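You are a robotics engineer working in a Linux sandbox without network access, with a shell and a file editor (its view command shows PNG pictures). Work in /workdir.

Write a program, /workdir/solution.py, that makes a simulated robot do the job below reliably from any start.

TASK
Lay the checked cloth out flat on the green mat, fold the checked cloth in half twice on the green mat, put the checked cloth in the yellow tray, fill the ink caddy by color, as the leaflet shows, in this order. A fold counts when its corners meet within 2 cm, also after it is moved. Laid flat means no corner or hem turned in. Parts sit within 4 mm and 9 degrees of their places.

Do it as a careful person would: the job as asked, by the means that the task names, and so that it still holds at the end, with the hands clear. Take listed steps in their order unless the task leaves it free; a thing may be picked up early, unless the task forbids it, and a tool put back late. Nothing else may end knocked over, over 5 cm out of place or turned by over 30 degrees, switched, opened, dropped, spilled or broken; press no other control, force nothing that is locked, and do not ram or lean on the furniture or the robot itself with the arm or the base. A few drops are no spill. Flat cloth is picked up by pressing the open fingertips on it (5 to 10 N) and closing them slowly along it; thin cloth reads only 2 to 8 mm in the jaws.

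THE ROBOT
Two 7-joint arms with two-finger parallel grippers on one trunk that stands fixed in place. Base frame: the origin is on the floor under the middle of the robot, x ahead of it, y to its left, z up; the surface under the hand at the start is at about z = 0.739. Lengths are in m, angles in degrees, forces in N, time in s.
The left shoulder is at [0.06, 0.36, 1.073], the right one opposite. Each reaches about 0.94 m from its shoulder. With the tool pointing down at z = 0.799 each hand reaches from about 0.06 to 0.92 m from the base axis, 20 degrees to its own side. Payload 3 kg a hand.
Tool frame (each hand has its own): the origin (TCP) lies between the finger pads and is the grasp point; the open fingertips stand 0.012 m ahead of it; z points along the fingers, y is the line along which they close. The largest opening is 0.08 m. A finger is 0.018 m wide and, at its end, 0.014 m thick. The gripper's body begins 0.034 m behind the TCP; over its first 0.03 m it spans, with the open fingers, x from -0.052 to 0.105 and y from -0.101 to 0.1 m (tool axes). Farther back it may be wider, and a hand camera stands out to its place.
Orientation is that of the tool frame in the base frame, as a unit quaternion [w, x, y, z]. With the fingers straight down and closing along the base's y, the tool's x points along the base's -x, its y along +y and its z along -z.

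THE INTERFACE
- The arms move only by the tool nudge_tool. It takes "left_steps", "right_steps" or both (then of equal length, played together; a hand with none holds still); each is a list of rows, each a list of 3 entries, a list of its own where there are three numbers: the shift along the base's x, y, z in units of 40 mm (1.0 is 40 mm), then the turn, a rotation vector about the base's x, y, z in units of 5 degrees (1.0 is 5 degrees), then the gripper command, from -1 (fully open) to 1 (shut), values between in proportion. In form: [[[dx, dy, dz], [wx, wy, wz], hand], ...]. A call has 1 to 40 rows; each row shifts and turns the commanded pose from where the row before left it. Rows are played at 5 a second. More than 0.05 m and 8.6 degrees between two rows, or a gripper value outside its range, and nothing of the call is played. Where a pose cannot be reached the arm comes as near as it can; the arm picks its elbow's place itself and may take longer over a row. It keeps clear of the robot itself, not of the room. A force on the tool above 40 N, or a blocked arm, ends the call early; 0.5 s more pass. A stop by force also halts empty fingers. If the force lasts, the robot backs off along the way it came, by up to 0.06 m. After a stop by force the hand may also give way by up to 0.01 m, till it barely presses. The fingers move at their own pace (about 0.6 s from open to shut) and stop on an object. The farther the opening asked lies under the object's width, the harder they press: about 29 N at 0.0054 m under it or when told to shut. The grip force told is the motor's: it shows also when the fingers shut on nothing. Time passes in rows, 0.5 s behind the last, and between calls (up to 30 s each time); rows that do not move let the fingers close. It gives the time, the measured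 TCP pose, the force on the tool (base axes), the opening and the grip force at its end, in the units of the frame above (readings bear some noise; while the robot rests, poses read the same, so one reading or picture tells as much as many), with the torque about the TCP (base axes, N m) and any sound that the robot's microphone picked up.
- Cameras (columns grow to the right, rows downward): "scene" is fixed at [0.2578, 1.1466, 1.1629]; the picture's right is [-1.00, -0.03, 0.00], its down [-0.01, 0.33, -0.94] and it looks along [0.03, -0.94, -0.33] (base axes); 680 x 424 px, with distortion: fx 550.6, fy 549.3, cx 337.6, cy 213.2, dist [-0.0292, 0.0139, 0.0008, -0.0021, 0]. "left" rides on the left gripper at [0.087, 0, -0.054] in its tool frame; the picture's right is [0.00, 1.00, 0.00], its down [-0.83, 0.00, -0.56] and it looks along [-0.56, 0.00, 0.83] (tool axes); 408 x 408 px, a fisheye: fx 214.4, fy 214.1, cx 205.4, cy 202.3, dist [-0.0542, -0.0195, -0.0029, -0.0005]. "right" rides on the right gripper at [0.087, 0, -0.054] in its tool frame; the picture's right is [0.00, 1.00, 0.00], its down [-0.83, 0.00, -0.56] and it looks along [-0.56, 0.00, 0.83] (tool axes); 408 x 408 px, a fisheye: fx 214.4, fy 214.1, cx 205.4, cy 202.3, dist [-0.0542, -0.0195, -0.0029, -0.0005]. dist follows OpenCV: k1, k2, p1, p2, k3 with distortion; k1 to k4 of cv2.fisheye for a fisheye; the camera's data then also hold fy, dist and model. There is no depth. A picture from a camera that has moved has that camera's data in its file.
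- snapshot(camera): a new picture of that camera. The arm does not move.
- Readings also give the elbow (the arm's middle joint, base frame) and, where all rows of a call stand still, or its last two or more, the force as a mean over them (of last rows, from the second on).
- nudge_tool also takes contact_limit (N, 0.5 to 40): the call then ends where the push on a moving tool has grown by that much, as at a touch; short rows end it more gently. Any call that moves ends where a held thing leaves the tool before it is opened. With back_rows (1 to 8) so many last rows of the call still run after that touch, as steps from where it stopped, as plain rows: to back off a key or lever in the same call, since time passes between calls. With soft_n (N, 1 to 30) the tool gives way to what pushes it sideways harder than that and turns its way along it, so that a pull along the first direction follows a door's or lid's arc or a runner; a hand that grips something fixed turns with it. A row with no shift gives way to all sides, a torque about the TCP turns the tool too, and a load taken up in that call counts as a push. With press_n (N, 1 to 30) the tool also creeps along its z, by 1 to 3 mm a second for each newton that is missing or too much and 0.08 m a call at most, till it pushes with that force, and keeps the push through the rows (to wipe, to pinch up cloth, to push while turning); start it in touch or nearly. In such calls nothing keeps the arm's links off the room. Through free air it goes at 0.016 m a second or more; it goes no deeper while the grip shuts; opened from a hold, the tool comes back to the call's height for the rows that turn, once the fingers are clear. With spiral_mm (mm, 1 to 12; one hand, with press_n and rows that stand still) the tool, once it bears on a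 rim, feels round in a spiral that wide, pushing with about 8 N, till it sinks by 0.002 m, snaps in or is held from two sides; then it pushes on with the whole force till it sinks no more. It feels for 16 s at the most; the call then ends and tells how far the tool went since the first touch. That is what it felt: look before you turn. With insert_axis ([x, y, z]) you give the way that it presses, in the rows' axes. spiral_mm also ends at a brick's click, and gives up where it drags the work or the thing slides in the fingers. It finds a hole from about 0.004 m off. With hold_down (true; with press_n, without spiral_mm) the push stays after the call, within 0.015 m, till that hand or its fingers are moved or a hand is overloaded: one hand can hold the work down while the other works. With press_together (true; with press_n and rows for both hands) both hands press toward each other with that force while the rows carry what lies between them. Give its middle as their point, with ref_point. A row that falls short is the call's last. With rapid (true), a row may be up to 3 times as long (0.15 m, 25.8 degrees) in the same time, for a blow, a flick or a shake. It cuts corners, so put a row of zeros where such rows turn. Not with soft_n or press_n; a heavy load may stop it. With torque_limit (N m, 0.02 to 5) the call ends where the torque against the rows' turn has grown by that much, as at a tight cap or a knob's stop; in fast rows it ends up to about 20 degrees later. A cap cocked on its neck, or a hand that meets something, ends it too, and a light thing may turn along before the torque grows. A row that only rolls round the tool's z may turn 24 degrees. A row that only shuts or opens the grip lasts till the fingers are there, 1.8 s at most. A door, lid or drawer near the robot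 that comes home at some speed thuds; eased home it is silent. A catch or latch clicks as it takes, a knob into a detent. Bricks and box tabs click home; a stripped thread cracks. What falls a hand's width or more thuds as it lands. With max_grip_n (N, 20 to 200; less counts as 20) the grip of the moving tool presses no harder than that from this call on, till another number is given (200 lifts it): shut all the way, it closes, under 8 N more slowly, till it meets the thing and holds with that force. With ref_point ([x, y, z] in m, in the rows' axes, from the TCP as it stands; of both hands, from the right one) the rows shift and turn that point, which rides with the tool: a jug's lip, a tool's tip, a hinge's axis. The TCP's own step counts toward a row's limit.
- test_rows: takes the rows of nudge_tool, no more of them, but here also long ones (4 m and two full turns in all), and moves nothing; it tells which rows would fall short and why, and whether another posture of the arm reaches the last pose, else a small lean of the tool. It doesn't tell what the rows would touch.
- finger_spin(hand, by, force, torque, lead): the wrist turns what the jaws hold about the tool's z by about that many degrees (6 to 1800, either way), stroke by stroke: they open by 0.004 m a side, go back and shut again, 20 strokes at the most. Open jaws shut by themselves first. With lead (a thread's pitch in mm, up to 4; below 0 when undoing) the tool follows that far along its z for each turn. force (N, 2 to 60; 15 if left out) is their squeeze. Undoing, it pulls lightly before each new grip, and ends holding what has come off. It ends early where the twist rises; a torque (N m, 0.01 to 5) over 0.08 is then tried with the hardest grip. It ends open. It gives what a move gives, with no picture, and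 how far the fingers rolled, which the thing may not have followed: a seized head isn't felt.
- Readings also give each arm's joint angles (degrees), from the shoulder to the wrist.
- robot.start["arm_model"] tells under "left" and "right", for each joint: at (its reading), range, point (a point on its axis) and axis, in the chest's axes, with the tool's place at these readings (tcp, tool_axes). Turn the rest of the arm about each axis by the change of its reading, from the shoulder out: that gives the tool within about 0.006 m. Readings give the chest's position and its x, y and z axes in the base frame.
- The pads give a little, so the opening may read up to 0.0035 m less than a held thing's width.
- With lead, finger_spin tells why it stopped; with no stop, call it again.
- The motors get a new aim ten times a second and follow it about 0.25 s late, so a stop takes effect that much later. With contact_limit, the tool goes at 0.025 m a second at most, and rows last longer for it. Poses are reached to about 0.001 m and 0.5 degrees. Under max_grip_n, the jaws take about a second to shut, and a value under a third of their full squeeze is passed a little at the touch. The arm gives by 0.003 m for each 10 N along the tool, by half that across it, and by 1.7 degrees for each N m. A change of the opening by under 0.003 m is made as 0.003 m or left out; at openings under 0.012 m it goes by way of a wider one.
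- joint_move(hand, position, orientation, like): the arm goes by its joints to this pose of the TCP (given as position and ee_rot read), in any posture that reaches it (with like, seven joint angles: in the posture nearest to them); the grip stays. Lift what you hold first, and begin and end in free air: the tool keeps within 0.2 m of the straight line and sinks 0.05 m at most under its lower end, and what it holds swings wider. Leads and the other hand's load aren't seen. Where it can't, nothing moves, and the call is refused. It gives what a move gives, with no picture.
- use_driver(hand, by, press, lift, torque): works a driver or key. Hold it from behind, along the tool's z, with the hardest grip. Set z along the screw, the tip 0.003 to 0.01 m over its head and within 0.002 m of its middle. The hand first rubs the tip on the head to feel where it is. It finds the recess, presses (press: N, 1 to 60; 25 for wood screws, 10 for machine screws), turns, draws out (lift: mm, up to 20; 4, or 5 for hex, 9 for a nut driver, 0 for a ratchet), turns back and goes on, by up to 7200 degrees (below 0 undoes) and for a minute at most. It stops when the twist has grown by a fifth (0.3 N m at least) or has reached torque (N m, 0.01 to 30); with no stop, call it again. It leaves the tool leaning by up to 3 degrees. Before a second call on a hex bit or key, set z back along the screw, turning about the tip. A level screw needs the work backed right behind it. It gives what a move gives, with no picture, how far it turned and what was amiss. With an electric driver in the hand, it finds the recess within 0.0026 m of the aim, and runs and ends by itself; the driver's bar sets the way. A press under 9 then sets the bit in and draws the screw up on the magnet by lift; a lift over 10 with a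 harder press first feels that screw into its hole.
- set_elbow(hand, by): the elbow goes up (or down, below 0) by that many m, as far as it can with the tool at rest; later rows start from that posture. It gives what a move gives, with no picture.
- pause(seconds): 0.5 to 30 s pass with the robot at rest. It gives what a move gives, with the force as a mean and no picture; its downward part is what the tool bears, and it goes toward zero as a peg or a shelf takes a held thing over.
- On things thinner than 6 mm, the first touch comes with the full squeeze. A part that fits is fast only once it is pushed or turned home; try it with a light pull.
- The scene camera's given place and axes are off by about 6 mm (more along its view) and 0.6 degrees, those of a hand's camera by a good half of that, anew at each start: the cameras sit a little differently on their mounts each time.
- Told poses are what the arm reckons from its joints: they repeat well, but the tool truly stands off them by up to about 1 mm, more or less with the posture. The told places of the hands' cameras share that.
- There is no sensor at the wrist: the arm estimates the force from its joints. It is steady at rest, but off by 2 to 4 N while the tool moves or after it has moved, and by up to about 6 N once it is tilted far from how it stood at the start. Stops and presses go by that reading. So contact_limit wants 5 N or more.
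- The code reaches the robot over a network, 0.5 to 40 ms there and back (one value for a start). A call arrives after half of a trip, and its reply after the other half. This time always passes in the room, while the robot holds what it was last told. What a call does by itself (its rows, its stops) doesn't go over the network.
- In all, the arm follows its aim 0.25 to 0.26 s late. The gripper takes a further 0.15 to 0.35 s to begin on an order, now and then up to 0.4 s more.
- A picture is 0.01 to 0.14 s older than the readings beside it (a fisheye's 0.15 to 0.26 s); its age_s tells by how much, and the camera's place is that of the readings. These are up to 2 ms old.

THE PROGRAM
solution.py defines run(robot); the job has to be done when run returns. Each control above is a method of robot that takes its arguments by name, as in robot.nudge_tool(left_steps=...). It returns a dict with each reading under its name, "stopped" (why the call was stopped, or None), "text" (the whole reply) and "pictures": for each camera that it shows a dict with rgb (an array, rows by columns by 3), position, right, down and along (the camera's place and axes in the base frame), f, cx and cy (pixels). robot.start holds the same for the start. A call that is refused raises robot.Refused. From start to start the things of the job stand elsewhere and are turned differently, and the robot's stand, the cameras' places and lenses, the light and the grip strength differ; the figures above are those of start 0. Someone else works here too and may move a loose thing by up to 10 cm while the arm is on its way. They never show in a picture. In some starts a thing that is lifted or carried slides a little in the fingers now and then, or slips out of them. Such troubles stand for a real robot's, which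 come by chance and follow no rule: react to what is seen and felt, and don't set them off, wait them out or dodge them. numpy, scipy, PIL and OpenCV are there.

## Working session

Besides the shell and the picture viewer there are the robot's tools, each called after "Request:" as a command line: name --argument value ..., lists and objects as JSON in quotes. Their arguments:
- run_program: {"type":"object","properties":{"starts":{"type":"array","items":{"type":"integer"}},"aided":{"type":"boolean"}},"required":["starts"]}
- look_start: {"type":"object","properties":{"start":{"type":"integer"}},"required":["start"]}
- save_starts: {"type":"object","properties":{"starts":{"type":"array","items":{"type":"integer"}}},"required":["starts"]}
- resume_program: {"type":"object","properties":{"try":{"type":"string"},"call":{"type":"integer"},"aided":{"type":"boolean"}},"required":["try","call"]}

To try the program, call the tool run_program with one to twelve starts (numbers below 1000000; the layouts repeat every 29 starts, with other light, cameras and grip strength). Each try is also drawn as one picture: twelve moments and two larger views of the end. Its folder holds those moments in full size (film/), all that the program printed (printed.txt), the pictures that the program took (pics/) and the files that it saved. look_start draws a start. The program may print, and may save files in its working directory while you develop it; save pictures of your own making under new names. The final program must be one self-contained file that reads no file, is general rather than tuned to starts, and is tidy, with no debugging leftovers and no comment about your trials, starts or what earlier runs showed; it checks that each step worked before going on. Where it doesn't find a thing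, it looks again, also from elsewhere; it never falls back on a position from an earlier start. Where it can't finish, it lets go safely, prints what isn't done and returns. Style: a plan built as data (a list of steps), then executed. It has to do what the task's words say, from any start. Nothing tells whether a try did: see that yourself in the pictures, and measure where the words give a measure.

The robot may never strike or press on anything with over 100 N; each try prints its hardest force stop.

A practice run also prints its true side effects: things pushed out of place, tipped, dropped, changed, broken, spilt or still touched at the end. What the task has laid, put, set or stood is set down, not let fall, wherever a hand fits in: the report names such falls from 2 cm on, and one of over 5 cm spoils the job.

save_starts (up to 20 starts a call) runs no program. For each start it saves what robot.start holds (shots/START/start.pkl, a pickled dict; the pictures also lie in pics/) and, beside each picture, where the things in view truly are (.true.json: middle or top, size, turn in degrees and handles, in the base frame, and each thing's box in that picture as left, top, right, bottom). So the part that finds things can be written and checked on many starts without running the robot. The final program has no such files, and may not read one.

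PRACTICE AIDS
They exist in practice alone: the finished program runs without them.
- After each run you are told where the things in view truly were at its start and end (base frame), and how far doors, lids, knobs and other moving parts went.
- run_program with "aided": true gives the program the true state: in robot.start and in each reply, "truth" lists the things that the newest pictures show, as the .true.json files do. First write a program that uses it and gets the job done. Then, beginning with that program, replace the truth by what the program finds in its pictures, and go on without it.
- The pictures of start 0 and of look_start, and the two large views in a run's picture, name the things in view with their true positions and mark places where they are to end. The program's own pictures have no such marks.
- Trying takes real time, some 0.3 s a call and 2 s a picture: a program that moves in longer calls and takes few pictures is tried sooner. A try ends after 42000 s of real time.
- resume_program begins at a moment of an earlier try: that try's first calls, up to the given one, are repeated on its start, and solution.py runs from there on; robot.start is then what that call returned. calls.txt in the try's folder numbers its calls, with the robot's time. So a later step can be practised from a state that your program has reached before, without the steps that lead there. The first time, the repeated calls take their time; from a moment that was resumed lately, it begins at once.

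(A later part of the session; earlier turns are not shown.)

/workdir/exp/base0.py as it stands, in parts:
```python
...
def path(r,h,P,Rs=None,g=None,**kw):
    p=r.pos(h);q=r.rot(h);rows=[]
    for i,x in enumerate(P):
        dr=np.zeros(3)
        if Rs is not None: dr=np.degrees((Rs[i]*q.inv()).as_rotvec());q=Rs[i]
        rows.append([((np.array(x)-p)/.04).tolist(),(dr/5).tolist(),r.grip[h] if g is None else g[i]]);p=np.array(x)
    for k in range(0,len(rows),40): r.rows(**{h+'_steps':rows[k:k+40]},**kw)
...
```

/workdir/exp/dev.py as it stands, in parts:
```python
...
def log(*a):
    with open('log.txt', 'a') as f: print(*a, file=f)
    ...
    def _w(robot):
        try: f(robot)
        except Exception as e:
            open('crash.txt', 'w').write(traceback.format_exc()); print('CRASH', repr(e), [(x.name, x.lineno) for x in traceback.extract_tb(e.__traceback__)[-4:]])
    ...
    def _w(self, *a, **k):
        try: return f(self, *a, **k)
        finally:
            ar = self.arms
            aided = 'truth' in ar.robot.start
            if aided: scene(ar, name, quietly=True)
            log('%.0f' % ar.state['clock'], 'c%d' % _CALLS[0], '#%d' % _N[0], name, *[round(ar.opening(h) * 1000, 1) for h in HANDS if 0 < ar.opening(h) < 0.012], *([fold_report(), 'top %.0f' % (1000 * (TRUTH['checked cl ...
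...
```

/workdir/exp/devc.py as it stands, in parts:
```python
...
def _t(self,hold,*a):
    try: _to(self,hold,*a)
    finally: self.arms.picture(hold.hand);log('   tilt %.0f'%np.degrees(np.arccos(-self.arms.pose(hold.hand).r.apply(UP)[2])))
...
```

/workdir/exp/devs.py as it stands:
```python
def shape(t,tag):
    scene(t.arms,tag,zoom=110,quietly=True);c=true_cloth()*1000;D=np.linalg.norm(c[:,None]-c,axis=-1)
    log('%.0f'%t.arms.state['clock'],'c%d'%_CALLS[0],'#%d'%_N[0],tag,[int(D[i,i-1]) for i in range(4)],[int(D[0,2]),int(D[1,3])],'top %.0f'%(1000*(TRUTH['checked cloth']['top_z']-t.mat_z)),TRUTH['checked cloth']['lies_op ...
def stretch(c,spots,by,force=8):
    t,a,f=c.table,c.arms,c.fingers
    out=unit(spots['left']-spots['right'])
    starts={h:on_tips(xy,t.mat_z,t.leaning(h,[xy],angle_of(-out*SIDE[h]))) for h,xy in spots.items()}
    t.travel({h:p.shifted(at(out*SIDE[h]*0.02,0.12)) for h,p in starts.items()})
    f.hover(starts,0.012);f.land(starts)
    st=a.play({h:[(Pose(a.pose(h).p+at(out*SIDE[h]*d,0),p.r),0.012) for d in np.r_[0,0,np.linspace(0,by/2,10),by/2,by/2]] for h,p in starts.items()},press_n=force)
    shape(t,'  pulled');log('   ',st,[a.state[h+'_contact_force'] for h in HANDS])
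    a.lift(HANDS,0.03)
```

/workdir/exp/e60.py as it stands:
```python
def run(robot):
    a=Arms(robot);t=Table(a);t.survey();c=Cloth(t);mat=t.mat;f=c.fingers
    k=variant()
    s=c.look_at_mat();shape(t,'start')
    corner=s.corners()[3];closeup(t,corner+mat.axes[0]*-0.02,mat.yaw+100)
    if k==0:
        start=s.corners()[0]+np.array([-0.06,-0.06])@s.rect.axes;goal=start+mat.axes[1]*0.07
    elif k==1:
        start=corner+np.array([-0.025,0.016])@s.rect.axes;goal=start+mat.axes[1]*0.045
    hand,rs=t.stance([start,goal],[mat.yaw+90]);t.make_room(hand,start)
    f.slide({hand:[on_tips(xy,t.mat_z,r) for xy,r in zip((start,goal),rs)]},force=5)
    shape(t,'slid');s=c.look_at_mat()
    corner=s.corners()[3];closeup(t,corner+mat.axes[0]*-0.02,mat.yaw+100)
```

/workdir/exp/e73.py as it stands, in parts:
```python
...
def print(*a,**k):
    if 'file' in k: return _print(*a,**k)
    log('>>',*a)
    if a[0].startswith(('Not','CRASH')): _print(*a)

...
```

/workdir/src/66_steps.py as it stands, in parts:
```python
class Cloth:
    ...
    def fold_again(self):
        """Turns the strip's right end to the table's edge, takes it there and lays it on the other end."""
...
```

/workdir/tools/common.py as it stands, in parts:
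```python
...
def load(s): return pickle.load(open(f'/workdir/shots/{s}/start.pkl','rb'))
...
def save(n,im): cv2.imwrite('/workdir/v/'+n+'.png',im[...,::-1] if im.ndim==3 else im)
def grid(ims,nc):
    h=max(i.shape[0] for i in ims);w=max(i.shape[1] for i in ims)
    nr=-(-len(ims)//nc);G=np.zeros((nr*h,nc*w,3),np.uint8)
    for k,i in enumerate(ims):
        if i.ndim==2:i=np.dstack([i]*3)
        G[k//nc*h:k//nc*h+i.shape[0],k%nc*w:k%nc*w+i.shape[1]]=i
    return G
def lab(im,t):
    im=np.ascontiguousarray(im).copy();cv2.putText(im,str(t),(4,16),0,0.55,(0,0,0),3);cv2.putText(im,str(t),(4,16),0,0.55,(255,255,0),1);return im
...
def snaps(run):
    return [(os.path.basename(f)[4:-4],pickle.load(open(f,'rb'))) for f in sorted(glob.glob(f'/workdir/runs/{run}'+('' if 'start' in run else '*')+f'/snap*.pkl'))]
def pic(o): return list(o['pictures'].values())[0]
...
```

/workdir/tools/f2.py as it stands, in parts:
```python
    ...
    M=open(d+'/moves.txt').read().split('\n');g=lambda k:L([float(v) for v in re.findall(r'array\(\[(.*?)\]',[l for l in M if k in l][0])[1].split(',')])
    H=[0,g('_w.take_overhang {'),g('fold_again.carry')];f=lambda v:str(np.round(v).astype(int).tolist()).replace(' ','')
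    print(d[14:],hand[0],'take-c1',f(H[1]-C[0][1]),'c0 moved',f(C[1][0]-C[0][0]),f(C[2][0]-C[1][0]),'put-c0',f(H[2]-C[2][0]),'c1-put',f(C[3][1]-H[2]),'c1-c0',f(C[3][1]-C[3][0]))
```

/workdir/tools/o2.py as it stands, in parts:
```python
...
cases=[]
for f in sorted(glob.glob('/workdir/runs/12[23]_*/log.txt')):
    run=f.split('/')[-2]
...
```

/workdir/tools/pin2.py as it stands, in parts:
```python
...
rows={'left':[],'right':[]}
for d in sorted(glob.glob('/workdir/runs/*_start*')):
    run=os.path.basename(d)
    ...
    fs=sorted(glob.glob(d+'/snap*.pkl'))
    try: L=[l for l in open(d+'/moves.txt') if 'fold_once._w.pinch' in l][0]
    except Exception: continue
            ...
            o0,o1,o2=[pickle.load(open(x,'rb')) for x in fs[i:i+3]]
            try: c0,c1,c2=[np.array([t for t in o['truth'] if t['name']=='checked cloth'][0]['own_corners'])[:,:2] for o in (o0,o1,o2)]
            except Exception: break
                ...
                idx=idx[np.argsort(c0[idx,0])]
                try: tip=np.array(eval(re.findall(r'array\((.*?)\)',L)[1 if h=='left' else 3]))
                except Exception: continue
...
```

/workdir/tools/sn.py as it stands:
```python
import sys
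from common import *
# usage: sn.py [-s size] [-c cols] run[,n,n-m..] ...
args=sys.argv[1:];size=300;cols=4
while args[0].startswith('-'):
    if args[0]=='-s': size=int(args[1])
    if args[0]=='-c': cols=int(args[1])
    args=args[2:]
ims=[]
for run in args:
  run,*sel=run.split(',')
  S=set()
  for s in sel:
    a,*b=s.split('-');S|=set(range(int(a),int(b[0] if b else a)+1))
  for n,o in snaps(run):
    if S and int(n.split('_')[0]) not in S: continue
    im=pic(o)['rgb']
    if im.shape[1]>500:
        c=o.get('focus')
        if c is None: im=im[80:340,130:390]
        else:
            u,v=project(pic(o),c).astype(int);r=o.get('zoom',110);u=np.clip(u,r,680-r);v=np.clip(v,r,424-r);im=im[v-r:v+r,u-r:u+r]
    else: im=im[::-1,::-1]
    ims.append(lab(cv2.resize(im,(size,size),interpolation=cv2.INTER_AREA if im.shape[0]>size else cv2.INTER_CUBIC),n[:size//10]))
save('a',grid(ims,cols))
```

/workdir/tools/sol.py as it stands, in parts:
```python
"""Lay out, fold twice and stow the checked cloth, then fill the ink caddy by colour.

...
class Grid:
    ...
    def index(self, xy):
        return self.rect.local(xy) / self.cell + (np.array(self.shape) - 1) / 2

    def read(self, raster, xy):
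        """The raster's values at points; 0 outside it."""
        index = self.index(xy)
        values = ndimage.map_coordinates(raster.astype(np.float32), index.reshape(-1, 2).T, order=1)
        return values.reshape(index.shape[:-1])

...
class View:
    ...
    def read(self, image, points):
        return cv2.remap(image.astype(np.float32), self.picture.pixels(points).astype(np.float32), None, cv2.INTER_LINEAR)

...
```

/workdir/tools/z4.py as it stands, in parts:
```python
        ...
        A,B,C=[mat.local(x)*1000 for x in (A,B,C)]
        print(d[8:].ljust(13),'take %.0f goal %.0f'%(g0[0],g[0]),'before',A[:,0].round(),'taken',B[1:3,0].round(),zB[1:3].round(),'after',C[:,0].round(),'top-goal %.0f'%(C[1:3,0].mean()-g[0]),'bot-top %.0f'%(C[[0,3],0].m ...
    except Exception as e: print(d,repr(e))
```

```bash
cd /workdir/tools && cat > q2.py <<'E'
from common import *
import sys,re
out=[]
for d in sorted(glob.glob('/workdir/runs/*_start*')):
    run=os.path.basename(d)
    if int(run[:3])<int(sys.argv[1]) or int(run.split('start')[1])%29 in (4,15,20): continue
    fs=sorted(glob.glob(d+'/snap*.pkl'))
    try:
        i=[k for k,f in enumerate(fs) if f.endswith('s_fold_again.pkl')][0]
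        M=list(open(d+'/moves.txt'));LG=open(d+'/log.txt').read()
        C=lambda f:np.array([t for t in pickle.load(open(f,'rb'))['truth'] if t['name']=='checked cloth'][0]['own_corners'])*1000
        K=lambda f:np.array([t for t in pickle.load(open(f,'rb'))['truth'] if t['name']=='checked cloth'][0]['corners'])*1000
        j=[k for k in range(i) if fs[k].endswith('s_take_overhang.pkl')][-1];s=[k for k in range(i) if fs[k].endswith('s_slide.pkl')][-1]
        c0,c1,c2=C(fs[s]),C(fs[j]),C(fs[i])
    except Exception as e: continue
    P=lambda key:np.array(eval(re.findall(r'array\((.*?)\)',[l for l in M if key in l][0])[1]))*1000
    g=P('fold_again._t._w.take_overhang');l=P('fold_again.carry')
    o=np.argsort(c0[:,0]);near,far=o[:2],o[2:]
    hold=re.search(r'hold (.*)',LG).group(1);tilt=re.search(r'tilt (.*)',LG).group(1)
    res=c2[near].mean(0)-c2[far].mean(0)
    out.append((res[0],'%-8s L%-2d %-22s t%s res %3.0f %3.0f | grip-end %3.0f %3.0f %3.0f| laid-far %3.0f | far moved %2.0f | end-laid %3.0f len %3.0f grip N %s'%(run.replace('start',''),int(run.split('start')[1])%29,hold,tilt,res[0],res[1],*(g-c1[near].mean(0)),l[0]-c1[far,0].mean(),c2[far,0].mean()-c1[far,0].mean(),c2[near,0].mean()-l[0],c0[far,0].mean()-c0[near,0].mean(),[l for l in M if 'fold_again.carry' in l][0].split("', ")[2].split(',')[1])))
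for r,t in sorted(out): print(' '.join(t.split()))
E
python q2.py 113
```

```text
126_256 L24 left -90 0 -0.06 -34 t30 res -144 5 | grip-end 1 45 13| laid-far -62 | far moved 0 | end-laid -82 len 279 grip N 25.2
119_203 L0 right 90 0 0.00 -34 t17 res -13 4 | grip-end 14 63 19| laid-far -30 | far moved 0 | end-laid 17 len 294 grip N 25.0
119_213 L10 left -90 0 -0.09 -34 t30 res -12 2 | grip-end 12 64 11| laid-far -33 | far moved 0 | end-laid 21 len 292 grip N 21.8
113_25 L25 left -90 0 -0.06 -34 t30 res -6 -4 | grip-end 18 68 0| laid-far -20 | far moved 0 | end-laid 13 len 294 grip N 26.2
119_216 L13 right 90 0 -0.06 -26 t30 res -6 -3 | grip-end 23 65 2| laid-far -21 | far moved 0 | end-laid 15 len 300 grip N 45.2
126_255 L23 right 90 0 -0.06 -10 t30 res -6 -1 | grip-end 20 64 6| laid-far -26 | far moved 0 | end-laid 20 len 298 grip N 33.9
119_208 L5 right 90 0 0.00 -34 t19 res -4 0 | grip-end 24 63 2| laid-far -21 | far moved 0 | end-laid 16 len 298 grip N 34.3
113_24 L24 left -90 0 -0.06 -34 t30 res -2 -2 | grip-end 13 67 6| laid-far -26 | far moved 0 | end-laid 24 len 295 grip N 43.0
119_206 L3 right 90 0 -0.03 -10 t30 res -2 4 | grip-end 21 60 11| laid-far -27 | far moved 0 | end-laid 25 len 293 grip N 36.5
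117_28 L28 left -90 0 0.03 -2 t30 res -2 -2 | grip-end 14 64 12| laid-far -37 | far moved 0 | end-laid 36 len 292 grip N 30.9
119_212 L9 left -90 0 0.00 -34 t30 res -2 6 | grip-end 14 61 6| laid-far -31 | far moved 0 | end-laid 29 len 296 grip N 35.6
117_16 L16 left -90 0 0.06 -18 t30 res -0 1 | grip-end 16 64 4| laid-far -30 | far moved 0 | end-laid 29 len 296 grip N 6.4
117_22 L22 right 90 0 -0.06 -18 t30 res -0 6 | grip-end 23 56 12| laid-far -25 | far moved 0 | end-laid 24 len 294 grip N 27.8
119_214 L11 left -90 0 0.00 -34 t30 res 1 -4 | grip-end 17 65 2| laid-far -26 | far moved 0 | end-laid 27 len 298 grip N 27.2
113_19 L19 right 90 0 0.00 -34 t30 res 2 -6 | grip-end 18 68 0| laid-far -25 | far moved 0 | end-laid 27 len 299 grip N 44.3
126_254 L22 right 90 0 -0.06 -18 t30 res 2 4 | grip-end 19 62 15| laid-far -24 | far moved 0 | end-laid 26 len 288 grip N 14.6
119_211 L8 left -90 0 0.00 -34 t30 res 2 -1 | grip-end 12 64 2| laid-far -26 | far moved 0 | end-laid 29 len 300 grip N 43.1
113_13 L13 right 90 0 -0.06 -26 t30 res 3 -4 | grip-end 22 66 3| laid-far -19 | far moved 0 | end-laid 22 len 296 grip N 11.3
113_23 L23 right 90 0 -0.06 -10 t30 res 4 -6 | grip-end 21 67 6| laid-far -26 | far moved 0 | end-laid 30 len 296 grip N 14.5
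113_26 L26 left -90 0 -0.03 -34 t30 res 4 5 | grip-end 8 67 4| laid-far -33 | far moved 0 | end-laid 36 len 292 grip N 45.5
119_204 L1 left -90 0 -0.09 -34 t30 res 4 2 | grip-end 13 64 -1| laid-far -29 | far moved 0 | end-laid 33 len 300 grip N 45.0
119_215 L12 left -90 0 -0.06 -34 t30 res 4 1 | grip-end 19 61 -3| laid-far -20 | far moved 0 | end-laid 24 len 301 grip N 30.2
126_258 L26 left -90 0 -0.03 -34 t30 res 4 2 | grip-end 13 66 6| laid-far -32 | far moved 0 | end-laid 37 len 294 grip N 35.0
126_250 L18 left -90 0 0.00 -34 t30 res 4 4 | grip-end 25 60 14| laid-far -20 | far moved -0 | end-laid 24 len 292 grip N 7.0
117_24 L24 left -90 0 -0.06 -34 t30 res 5 0 | grip-end 17 66 6| laid-far -22 | far moved 0 | end-laid 27 len 300 grip N 12.5
117_26 L26 left -90 0 -0.03 -34 t30 res 6 4 | grip-end 10 66 2| laid-far -31 | far moved 0 | end-laid 37 len 295 grip N 44.9
126_253 L21 right 90 0 -0.03 -2 t30 res 6 3 | grip-end 13 64 10| laid-far -42 | far moved 0 | end-laid 48 len 293 grip N 8.4
119_217 L14 left -90 0 0.00 -34 t30 res 6 -1 | grip-end 11 68 -1| laid-far -34 | far moved 0 | end-laid 41 len 297 grip N 4.7
113_11 L11 left -90 0 0.00 -34 t30 res 7 -2 | grip-end 17 66 0| laid-far -23 | far moved 0 | end-laid 30 len 298 grip N 35.1
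117_21 L21 right 90 0 -0.03 -2 t30 res 7 -1 | grip-end 10 67 1| laid-far -42 | far moved 0 | end-laid 49 len 298 grip N 30.0
117_18 L18 left -90 0 0.00 -34 t30 res 8 1 | grip-end 24 64 5| laid-far -18 | far moved -0 | end-laid 25 len 296 grip N 11.9
126_257 L25 left -90 0 -0.06 -34 t30 res 8 0 | grip-end 22 65 1| laid-far -20 | far moved 0 | end-laid 28 len 298 grip N 36.2
117_25 L25 left -90 0 -0.06 -34 t30 res 9 -3 | grip-end 23 66 -2| laid-far -16 | far moved 0 | end-laid 26 len 299 grip N 11.2
117_7 L7 right 90 0 -0.06 -2 t30 res 10 -3 | grip-end 22 65 -1| laid-far -25 | far moved 0 | end-laid 35 len 300 grip N 15.0
126_251 L19 right 90 0 0.00 -34 t30 res 10 5 | grip-end 21 61 13| laid-far -24 | far moved 0 | end-laid 34 len 294 grip N 7.7
117_17 L17 left -90 0 -0.09 -34 t30 res 12 0 | grip-end 18 66 2| laid-far -25 | far moved 0 | end-laid 37 len 298 grip N 8.4
119_205 L2 left -90 0 0.09 -18 t30 res 12 -1 | grip-end 12 67 -6| laid-far -34 | far moved 0 | end-laid 46 len 298 grip N 9.0
```

```bash
cd /workdir && for r in 113_start25 126_start257 117_start25 126_start255 113_start23 119_start216 113_start13 113_start19 126_start251 119_start205 119_start213 119_start203; do echo $r $(grep -E "fold_once._w.pinch|fold_again._t._w.take_overhang|fold_again.carry|stow._t._w.take_overhang" runs/$r/moves.txt | sed -E "s/^[^']*('press_n')?[^']*'[a-z]*'[^']*'[0-9.]*', //" | cut -d, -f1-2 | paste -sd'|'); done
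```

```text
113_start25 0.0022, 27.2|0.0027, 27.2|0.0027, 26.2|0.0045, 27.5
126_start257 0.002, 36.3|0.0028, 35.9|0.0028, 36.2|0.0042, 35.9
117_start25 0.0021, 27.2|0.0029, 11.7|0.0029, 11.2|0.0043, 26.8
126_start255 0.0021, 33.8|0.0027, 33.8|0.0026, 33.9|0.0044, 33.9
113_start23 0.0022, 35.7|0.0028, 14.8|0.0028, 14.5|0.0043, 36.1
119_start216 0.002, 44.9|0.0024, 44.9|0.0024, 45.2|0.004, 44.7
113_start13 0.0022, 36.0|0.003, 11.4|0.003, 11.3|0.0044, 34.8
113_start19 0.002, 43.6|0.0026, 43.9|0.0026, 44.3|0.0043, 44.0
126_start251 0.0021, 22.6|0.0029, 7.5|0.0029, 7.7|0.0042, 24.1
119_start205 0.0021, 21.4|0.0029, 9.2|0.0029, 9.0|0.0044, 21.0
119_start213 0.0022, 22.0|0.0027, 21.8|0.0027, 21.8|0.0046, 21.9
119_start203 0.0021, 25.3|0.0027, 24.4|0.0027, 25.0|0.0045, 25.3
```

```bash
cd /workdir/tools && python - <<'E'
from common import *
ims=[]
for r in '119_start203 119_start213 113_start25 119_start216 126_start255 119_start208 126_start257 117_start25 117_start7 126_start251 117_start17 119_start205'.split():
    f=sorted(glob.glob(f'/workdir/runs/{r}/snap*fold_again._t.pkl'))[0]
    im=pic(pickle.load(open(f,'rb')))['rgb'][::-1,::-1][30:190,124:284]
    ims.append(lab(cv2.resize(im,(256,256),interpolation=cv2.INTER_CUBIC),r))
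save('a',grid(ims,6))
E
```

```text
(no output)
```

View /workdir/v/a.png

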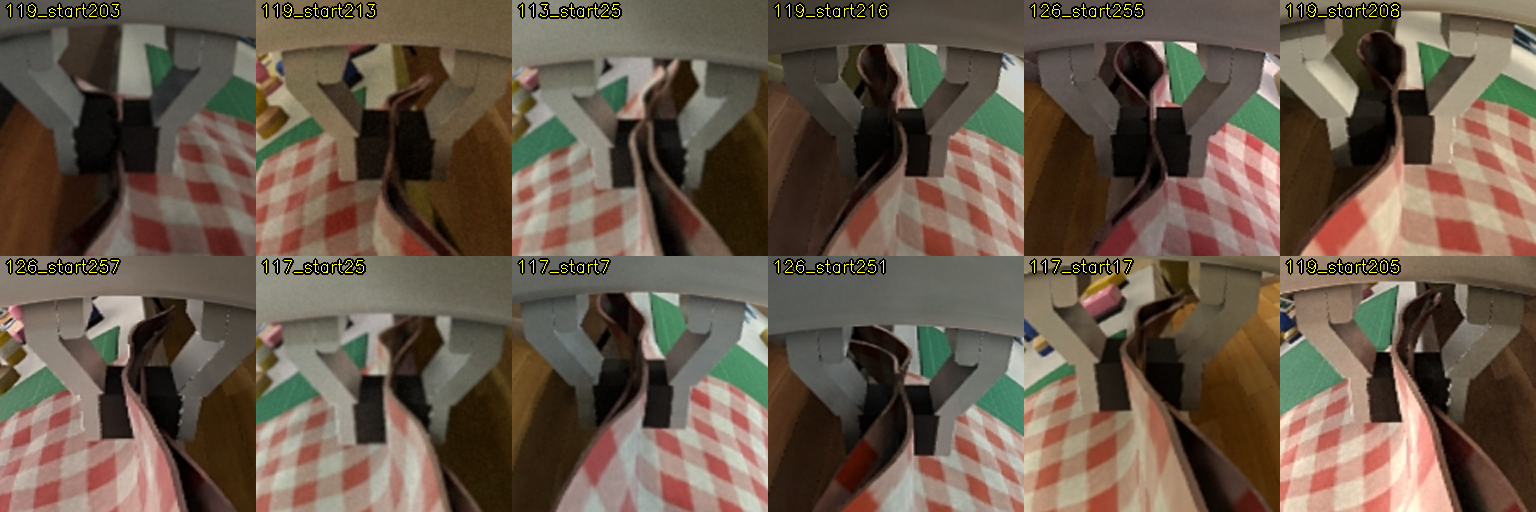

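```bash
cd /workdir/tools && python - <<'E'
s=open('q2.py').read()
s=s[:s.index("    out.append(")]+'''    L=[l for l in M if 'fold_again.carry' in l][0].split("', ")[2].split(',');full=float([l for l in M if 'fold_once._w.pinch' in l][0].split("', ")[2].split(',')[1])
    out.append((res[0],float(L[0])*1000,float(L[1])/full,float(tilt),float(hold.split()[-1]),hold.split()[0]=='left',c0[far,0].mean()-c0[near,0].mean(),c0[near,2].mean()-c0[far,2].mean(),int(run[:3])))
A=np.array(out);np.set_printoptions(precision=2,suppress=True,linewidth=200)
for o in sorted(set(A[:,1])): print(o,A[A[:,1]==o,0].round())
for cols in ([1],[2],[1,2],[1,2,3],[1,2,3,4],[1,2,3,4,5],[1,2,3,4,6],[1,2,3,4,7]):
    X=np.c_[np.ones(len(A)),A[:,cols]];w=np.linalg.lstsq(X,A[:,0],rcond=None)[0];print(cols,w,(A[:,0]-X@w).std().round(1))
'''
open('q3.py','w').write(s.replace("    L=[l","    if abs(res[0])>50: continue\n    L=[l",1))
E
python q3.py 113
```

```text
2.4 [-6.]
2.5 [-2.  4. -2.]
2.6 [ 2.  7. -0.  1. -6.]
2.7 [  7.  -6.   4.   6.  10. -13.  -2.   2. -12.   4.   4.]
2.8 [ 4. -2.  8.]
2.9 [ 5.  9. 12. -4. 10.  6.]
3.0 [ 3. 12.]
3.1 [-0.  8.  6.  4.  2.]
[1] [-32.17  12.4 ] 5.5
[2] [1.91 0.06] 5.9
[1, 2] [-35.27  13.37   0.07] 5.3
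[1, 2, 3] [-64.83  13.61   0.06   0.99] 4.5
[1, 2, 3, 4] [-69.7   13.87   0.08   1.04  -0.09] 4.4
[1, 2, 3, 4, 5] [-69.2   13.82   0.08   1.03  -0.09   0.17] 4.4
[1, 2, 3, 4, 6] [-272.32   16.13    0.05    1.03   -0.04    0.67] 4.0
[1, 2, 3, 4, 7] [-68.47  15.42   0.07   1.08  -0.05   0.57] 4.2
```

```bash
cd /workdir/tools && sed -i 's/float(L\[1\])\/full/float(L[1])<18/' q3.py && python q3.py 113 | tail -8; python q3.py 101 | tail -8;  cd ..; for r in 119_start213 119_start203 117_start17 119_start205; do grep -A6 "Done: fold the cloth in half$" runs/$r/log.txt | tail -5; done
```

```text
[1] [-32.17  12.4 ] 5.5
[2] [-0.39  6.74] 5.0
[1, 2] [ 8.66 -3.41  7.8 ] 5.0
[1, 2, 3] [-29.76   2.14   5.19   0.82] 4.6
[1, 2, 3, 4] [-28.8    1.06   5.72   0.84  -0.05] 4.5
[1, 2, 3, 4, 5] [-20.18  -0.74   6.38   0.7   -0.02   1.58] 4.5
[1, 2, 3, 4, 6] [-258.32    8.81    3.28    0.91   -0.01    0.7 ] 4.1
[1, 2, 3, 4, 7] [-38.98   6.1    3.97   0.92  -0.01   0.5 ] 4.4
[1] [-37.81  13.86] 6.4
[2] [-2.06  6.93] 6.0
[1, 2] [ 0.2  -0.85  7.2 ] 6.0
[1, 2, 3] [-31.66   3.89   4.47   0.68] 5.6
[1, 2, 3, 4] [-31.5    3.77   4.53   0.68  -0.  ] 5.6
[1, 2, 3, 4, 5] [-35.34   4.54   4.26   0.75  -0.02  -0.77] 5.6
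[1, 2, 3, 4, 6] [-317.56   10.43    2.19    0.76    0.06    0.91] 5.1
[1, 2, 3, 4, 7] [-37.15   8.35   3.07   0.71   0.05   0.63] 5.5
   sight [29, 30] at [20,30] size [151,295] yaw 0.9 area 0.49 gaps [1,6,1,2]
175 c109 #31 slide HALF [[4,-8,-2],[-2,5,-6]] top 12 0.51
   sight [32] at [-61,-83] size [249,150] yaw 0.5 area 0.42 gaps [5,2,3,2]
   follow [-2,3] 0.3
194 c122 #33 take_overhang 2.7 HALF [[4,-8,-2],[-3,4,0]] top 26 0.51
   sight [29, 30] at [24,31] size [149,297] yaw 0.6 area 0.50 gaps [1,5,2,4]
204 c118 #31 slide HALF [[4,-8,-2],[-5,6,-7]] top 8 0.52
   sight [32] at [-59,7] size [253,150] yaw 1.3 area 0.42 gaps [4,3,4,2]
   follow [-2,5] 1.3
227 c137 #33 take_overhang 2.7 HALF [[4,-8,-2],[-5,6,-1]] top 20 0.51
   sight [31, 32] at [-26,32] size [150,297] yaw 1.1 area 0.50 gaps [0,6,3,2]
186 c119 #33 slide HALF [[6,-6,-2],[0,1,-2]] top 14 0.52
   sight [34] at [-58,-84] size [254,151] yaw 0.6 area 0.43 gaps [4,2,7,0]
   follow [-1,2] 0.1
205 c132 #35 take_overhang 3.0 HALF [[6,-6,-2],[0,2,-3]] top 34 0.51
   sight [29, 30] at [-67,28] size [150,293] yaw 2.2 area 0.49 gaps [0,3,1,3]
199 c114 #31 slide HALF [[-1,-9,-2],[0,0,-2]] top 16 0.52
   sight [32] at [-58,94] size [254,152] yaw 1.3 area 0.43 gaps [4,2,6,0]
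   follow [1,1] 0.6
221 c128 #33 take_overhang 2.9 HALF [[0,-10,-2],[0,1,-3]] top 38 0.5
```

```bash
cd /workdir/tools && sed -i "s/,int(run\[:3\])))/,int(re.search(r'take_overhang .* top (\\\\d+)',LG).group(1)),int(run[:3]),int(run.split('start')[1])))/; s/for cols in (.*):/for cols in ([8],[8,2],[8,4],[8,6],[8,5],[8,2,6],[8,2,3,4,5,6]):/" q3.py && echo 'print(A[np.argsort(A[:,8])][:,[8,0]].T.round().astype(int))' >> q3.py && python q3.py 113 | tail -9
```

```text
[8] [-30.93   1.03] 4.7
[8, 2] [-26.89   0.84   4.96] 4.1
[8, 4] [-30.15   1.03   0.04] 4.7
[8, 6] [-43.23   1.01   0.04] 4.7
[8, 5] [-31.2    1.     1.74] 4.6
[8, 2, 6] [-84.91   0.77   5.18   0.2 ] 4.0
[8, 2, 3, 4, 5, 6] [-108.83    0.62    5.16    0.31    0.04    2.18    0.27] 3.8
[[ 20  26  26  27  28  28  28  30  30  31  32  32  32  32  32  33  33  33  33  33  34  34  34  34  34  34  35  35  35  35  36  36  36  36  37  38]
 [-13  -2 -12  -2  -2   2   2   0   0   6   4  -4   8   5   1   4  -6   6  -6  -2  12   7   4   6   4   4   4   3  10  10   2   7   9   8  -6  12]]
```

```bash
cd /workdir && ls runs | grep -E "start(6|27|35|56|238|259)$" | tr '\n' ' '; grep -l "hold_down" exp/*.py; ls -t exp/*.py | head -40 | tr '\n' ' '; ls *.md notes* 2>/dev/null
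```

```text
037_start27 038_start27 068_start6 069_start27 069_start6 070_start27 070_start6 071_start6 072_start27 073_start6 074_start6 110_start27 113_start27 113_start6 126_start238 126_start259 exp/e51.py
exp/e75.py exp/e74.py exp/devp.py exp/p.py exp/e73.py exp/e72.py exp/e71.py exp/dev.py exp/e70.py exp/e61.py exp/e60.py exp/e59.py exp/e58.py exp/e57.py exp/devs.py exp/e56.py exp/e55.py exp/e52.py exp/e54.py exp/e53.py exp/e47.py exp/e51.py exp/e50.py exp/devh.py exp/e49.py exp/e48.py exp/e46.py exp/e45.py exp/e44.py exp/devc.py exp/e43.py exp/e42.py exp/e23.py exp/e41.py exp/e40.py exp/e36.py exp/e35.py exp/e34.py exp/e31.py exp/e33.py 
```

```bash
cd /workdir && cat exp/e51.py; for r in 071_start6 072_start27 073_start6 074_start6 110_start27; do echo == $r; grep -v sight runs/$r/log.txt | cut -c1-230 | head -14; done
```

```text
def run(robot):
    a=Arms(robot);t=Table(a);t.survey();t.edge=-0.2045;c=Cloth(t);f=c.fingers;mat=t.mat
    c.square_up(c.look_at_mat());hrep(t,'squared')
    s=c.look_at_mat();R=s.rect
    for h in HANDS:
        o=OTHER[h];sd=SIDE[h]
        t.make_room(o,R.world([0,-0.07*sd]))
        p={o:on_tips(R.world([0,-0.09*sd]),t.mat_z,t.leaning(o,[R.world([0,-0.09*sd])],mat.yaw+90*sd,10))}
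        f.hover(p,0.07);f.land(p);a.play({o:[(a.pose(o),0.07)]*3},press_n=14,hold_down=True)
        for x0,x1,y1 in ((0,0,0.16),(-0.06,-0.155,0.155),(0.06,0.14,0.14)):
            S,E=R.world([x0,0.06*sd]),R.world([x1,y1*sd])
            r=t.leaning(h,[S,E],mat.yaw-sd*(45 if x1>0 else 90))
            q={h:on_tips(S,t.mat_z,r)}
            f.hover(q,0.012);f.land(q);st=a.pose(h)
            a.play({h:[(st.shifted(at(E-S,0)*k),0.012) for k in np.r_[0,np.linspace(0,1,14)]]},press_n=4)
            log([a.state[k+'_contact_force'] for k in HANDS])
            a.lift([h],0.03);hrep(t,'stroke');log(fold_report(),TRUTH['checked cloth']['top_z']-t.mat_z)
        a.lift([o],0.05)
    s=c.look_at_mat()
== 071_start6
== 072_start27
== 073_start6
   !! 103.8 run.go.glide right hand out of reach, approached as far as the arm can: row 9 (row 9: the arm is stretched; short by 0.009 
== 074_start6
== 110_start27
[(4, 1, -14, False), (8, 5, -28, False), (11, 8, -41, False), (15, 10, -51, False), (15, 13, -60, False), (18, 11, -69, False), (15, 12, -77, False)]
  #1 x [[245, 451, 699], [263, 150, 689], [479, 168, 761], [490, 473, 754]] top 0.778 open 0.79grep: runs/071_start6/log.txt: No such file or directory
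grep: runs/072_start27/log.txt: No such file or directory
grep: runs/074_start6/log.txt: No such file or directory
```

```bash
cd /workdir && for r in 071_start6 072_start27 073_start6 074_start6; do echo == $r $(ls runs/$r | tr '\n' ' '); cut -c1-260 runs/$r/printed.txt | head -12; done; ls -l --time-style=+%H:%M exp/e3[0-9].py exp/e5[6-9].py exp/e60.py exp/devs.py | awk '{print $6,$7}' | paste -sd' '; ls -ld --time-style=+%H:%M runs/07[0-4]* runs/110* | awk '{print $6,$7}' | paste -sd' '
```

```text
== 071_start6 calls.txt film film.png moves.txt pics printed.txt snap001_s_x.pkl snap002_l_.pkl solution.py
[np.float64(0.025499999999999967), [-0.8, -0.5, 28.0], (1.2, 27.4), (2.7, 27.5), (5.4, 27.9), (9.6, 28.6), (12.7, 29.0), (14.8, 29.1), (18.6, 29.2), (22.5, 30.1), (28.0, 29.0), (33.2, 28.9)] None 0.0023
== 072_start27 calls.txt film film.png moves.txt pics printed.txt snap001_s_x.pkl snap002_l_.pkl solution.py
[np.float64(0.02529999999999999), [-2.3, -1.1, 25.6], (2.5, 25.6), (5.4, 25.4), (8.0, 26.3), (11.9, 26.8), (14.7, 27.5), (15.7, 27.2), (17.6, 27.3), (21.2, 28.5), (25.5, 29.2), (28.0, 29.6), (32.2, 30.4)] None 0.0023
== 073_start6 calls.txt film film.png log.txt moves.txt pics printed.txt snap001_s_x.pkl solution.py
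pull ([0, 17, 0], False)
up ([1, 16, -7], False) ([1, 7, -8], False)
near ([1, 18, 1], False) ([12, 18, 1], False) ([13, 10, 0], False)
far ([-1, 15, -2], False) ([-6, 11, -2], False) ([-8, 7, -1], False) ([2, 2, -1], False)
jerk None [1, 23, -1]
jerk None [3, 23, -1]
jerk None [2, 25, -2]
== 074_start6 calls.txt film film.png moves.txt pics printed.txt snap001_s_.pkl snap002_l_.pkl snap003_l_.pkl snap004_l_.pkl snap005_l_.pkl solution.py
13:05 exp/devs.py 05:41 exp/e30.py 08:00 exp/e31.py 07:16 exp/e32.py 08:00 exp/e33.py 08:16 exp/e34.py 08:23 exp/e35.py 08:42 exp/e36.py 13:02 exp/e56.py 13:14 exp/e57.py 13:32 exp/e58.py 13:34 exp/e59.py 13:44 exp/e60.py
08:26 runs/070_start27 08:26 runs/070_start6 08:31 runs/071_start6 08:35 runs/072_start27 08:42 runs/073_start6 08:45 runs/074_start6 13:31 runs/110_start27
```

```bash
cd /workdir/tools && python sn.py -s 300 -c 5 073_start6 074_start6 110_start27 2>&1 | tail -1; python -c "
import cv2;print(cv2.imread('/workdir/v/a.png').shape)"
```

```text
(600, 1500, 3)
```

View /workdir/v/a.png

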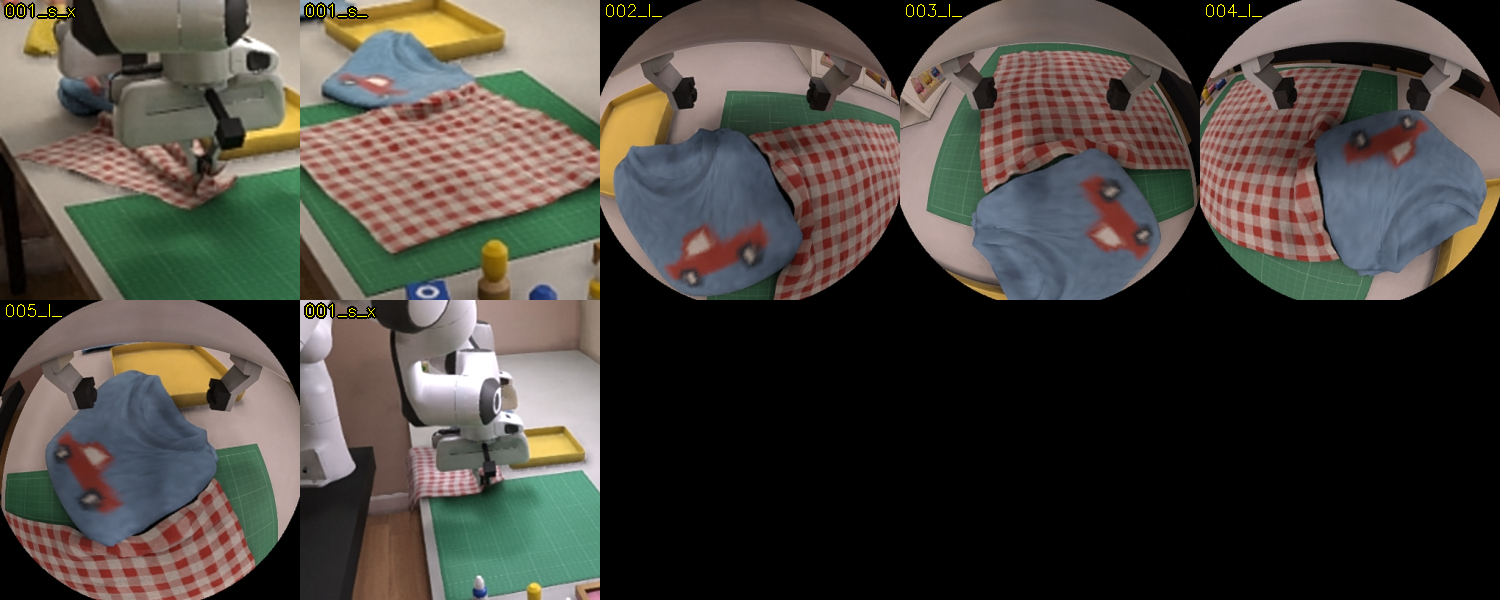

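```bash
cd /workdir && cat exp/devh.py; for r in 097_start4 097_start15 118_start4; do echo == $r; grep -v "sight\|!!" runs/$r/log.txt | cut -c1-140 | tail -n +2| head -32; done; ls runs/097_start4 runs/097_start15 runs/118_start4 | grep "snap.*_[lr]_" | tail -32 | sed 's/snap//;s/.pkl//' | paste -sd' '; ls runs | grep -E "start(20|49|78|107)$" | paste -sd' '
```

```text
def loc(t):
    c=true_cloth();return mm(np.c_[t.mat.local(c),c[:,2]-t.mat_z])
def hrep(t,tag):
    scene(t.arms,tag,zoom=130,quietly=True);log('%.0f'%t.arms.state['clock'],'c%d'%_CALLS[0],'#%d'%_N[0],tag,loc(t),TRUTH['checked cloth']['lies_open'])
== 097_start4
   grip left [-124,444] inward -92 0
68 c40 #13 pinch 3.4 sides [55, 195, 162, 87] top 62 0.27
75 c44 #15 hang [[-147,-126,367],[-121,-107,166],[-13,-40,175],[-112,-54,372]] 0.19
81 c46 #16 laid1 [[-135,324,19],[-107,50,3],[15,166,1],[-47,266,2]] 0.46
   grip right [-107,50] inward 62 0
104 c56 #18 pinch 3.4 2.4 sides [109, 251, 148, 118] top 55 0.48
108 c60 #20 hang [[-88,165,251],[-3,-64,264],[46,-2,86],[22,209,226]] 0.32
   span 0.204 0.214 True [[2.0, -5.0, -0.4], [-0.3, 5.5, -1.3]] [0.0034, 0.0024]
110 c62 #21 stretched [[-95,175,263],[-4,-69,262],[60,2,88],[27,214,226]] 0.36
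117 c65 #22 laid2 [[-189,185,1],[-162,-65,1],[58,-24,10],[-86,218,22]] 0.67
120 c68 #23 let_go 2.4 sides [155, 229, 223, 282] top 41 0.73
   grip left [58,-24] inward 170 0
144 c79 #25 pinch 2.4 2.4 sides [225, 226, 189, 243] top 44 0.69
149 c83 #27 hang [[-188,-91,96],[-145,-46,297],[-152,154,315],[-177,171,87]] 0.19
   span 0.177 0.188 True [[1.4, -2.3, 0.4], [0.0, 3.3, -0.8]] [0.0024, 0.0024]
150 c85 #28 stretched [[-179,-89,95],[-144,-52,298],[-152,160,316],[-179,169,89]] 0.19
157 c88 #29 laid3 [[-141,-139,12],[101,-81,1],[88,124,10],[-154,134,20]] 0.84
162 c93 #30 unpleat 2.4 sides [274, 247, 254, 285] top 36 0.89
168 c98 #31 unpleat sides [275, 287, 287, 283] top 20 0.95
168 c99 #32 end [[-141,-138,12],[146,-119,4],[133,168,6],[-148,137,20]] 0.95
== 097_start15
   grip right [-139,431] inward -82 0
70 c40 #13 pinch 2.6 sides [38, 179, 146, 115] top 55 0.27
78 c44 #15 hang [[-191,250,402],[-106,211,169],[-92,314,104],[-196,295,241]] 0.15
84 c46 #16 laid1 [[-80,-148,10],[-11,85,3],[37,197,15],[-161,40,5]] 0.53
   grip left [44,191] inward -93 0
108 c57 #18 pinch 2.2 2.7 sides [201, 248, 89, 242] top 42 0.5
112 c61 #20 hang [[-46,-115,262],[67,85,118],[6,215,270],[-45,37,127]] 0.27
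   span 0.267 0.299 True [[0.8, -3.9, 0.8], [-1.1, 6.2, 0.4]] [0.0022, 0.0029]
114 c63 #21 stretched [[-49,-127,259],[52,81,125],[4,233,271],[-40,47,151]] 0.26
122 c66 #22 laid2 [[-180,-130,2],[-8,71,34],[-154,227,10],[-94,51,2]] 0.52
124 c69 #23 let_go 2.2 sides [196, 262, 211, 183] top 38 0.55
   grip right [8,57] inward 171 0
144 c80 #25 pinch 2.2 2.2 sides [197, 241, 193, 193] top 39 0.5
148 c84 #27 hang [[-201,-131,137],[-132,-32,315],[-136,168,309],[-175,115,137]] 0.22
   span 0.183 0.188 True [[0.3, -2.7, -0.4], [0.2, 4.5, 0.7]] [0.0021, 0.0021]
149 c86 #28 stretched [[-181,-133,134],[-132,-33,314],[-136,170,309],[-175,115,137]] 0.22
156 c89 #29 laid3 [[-111,-164,15],[104,-55,14],[105,136,8],[-110,84,18]] 0.79
162 c94 #30 unpleat 2.1 sides [252, 235, 232, 257] top 29 0.82
168 c99 #31 unpleat sides [253, 260, 259, 256] top 18 0.9
168 c100 #32 end [[-113,-159,15],[139,-92,12],[152,167,12],[-93,93,18]] 0.9
== 118_start4
251 c2 #2 begin [301, 301, 293, 295] [408, 434] top 9 1.0
280 c17 #5 pinch 2.4 sides [263, 293, 291, 261] top 34 0.88
301 c24 #8 rib [[-130,-116,8],[162,-116,6],[148,173,5],[-132,161,12]] 0.94
flip 0.07708514462434368
323 c33 #9 pinch 2.2 sides [280, 278, 291, 281] top 24 0.92
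330 c40 #12 rib [[-132,-114,13],[157,-118,6],[148,172,5],[-136,160,12]] 0.93
330 c41 #13 ribbed [274, 288, 290, 284] [400, 404] top 16 0.93
367 c63 #20 pinch 1.9 1.9 sides [285, 250, 289, 249] top 34 0.83
379 c69 #21 let_go HALF [[-12,-7,-7],[-8,-1,-5]] top 29 0.48
397 c76 #22 pat HALF [[-13,-7,-7],[-5,-1,-5]] top 26 0.5
   hold left -90 0 0.09 -26
419 c88 #25 slide HALF [[6,11,-23],[-2,6,-5]] top 26 0.49
   follow [2,4] 1.7
441 c102 #27 take_overhang 3.6 HALF [[-12,22,-20],[-2,5,-5]] top 40 0.47
   tilt 30
454 c107 #29 fold_again ALL4 36 [[-27,7,5],[-32,13,0],[-2,17,19]] x680 top 51 0.26
   hold left -90 0 0.00 20
484 c122 #33 slide ALL4 36 [[17,11,17],[25,9,14],[7,-13,33]] x382 top 45 0.27
   follow [-2,1] -0.2
504 c136 #35 take_overhang 3.4 ALL4 49 [[7,12,-12],[-4,10,-29],[-8,-20,10]] x384 top 42 0.26
   tilt 30
504 c138 #37 stow 3.4 ALL4 49 [[7,12,-12],[-4,10,-29],[-8,-20,10]] x384 top 42 0.26
009_r__sv.survey 010_r__sv.survey 011_r_survey.find_edge 012_l_look 014_l_spread.take 017_r_spread.take_tip 019_r_take_tip.take 024_l_spread.take_tip 026_l_take_tip.take 033_r_look_at_mat.look 034_r_look_at_mat.look 003_r_look_at_mat.look 004_r_look_at_mat.look 006_l_rib 007_l_rib 010_r_rib 011_r_rib 014_r_look_at_mat.look 015_r_look_at_mat.look 016_r_look_at_mat.look 017_r_look_at_mat.look 018_l_fold_once 019_r_fold_once 023_r_look_at_folded.look 024_r_look_at_folded.look 026_l_over_edge.look 028_l_fold_again._t 030_l_stow.find_tray 031_l_stow.find_tray 032_l_look_at_folded.look 034_r_over_edge.look 036_l_stow._t
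003_start20 023_start20 036_start20 062_start20 094_start20 097_start20 120_start20 120_start49
```

```bash
cd /workdir/tools && python sn.py -s 330 -c 5 097_start4,12,33,34 097_start15,12,33 120_start20,12 118_start4,3,16,23,32 2>&1 | tail -1; grep -n "PLEAT_LEAD" ../src/*.py
```

```text
../src/60_cloth.py:5:PLEAT_LEAD = {"left": -0.001, "right": 0.002}
../src/66_steps.py:160:        grips = {hand: pose(hand, piece, halfway[hand] + PLEAT_LEAD[hand], 0) for hand in HANDS}
```

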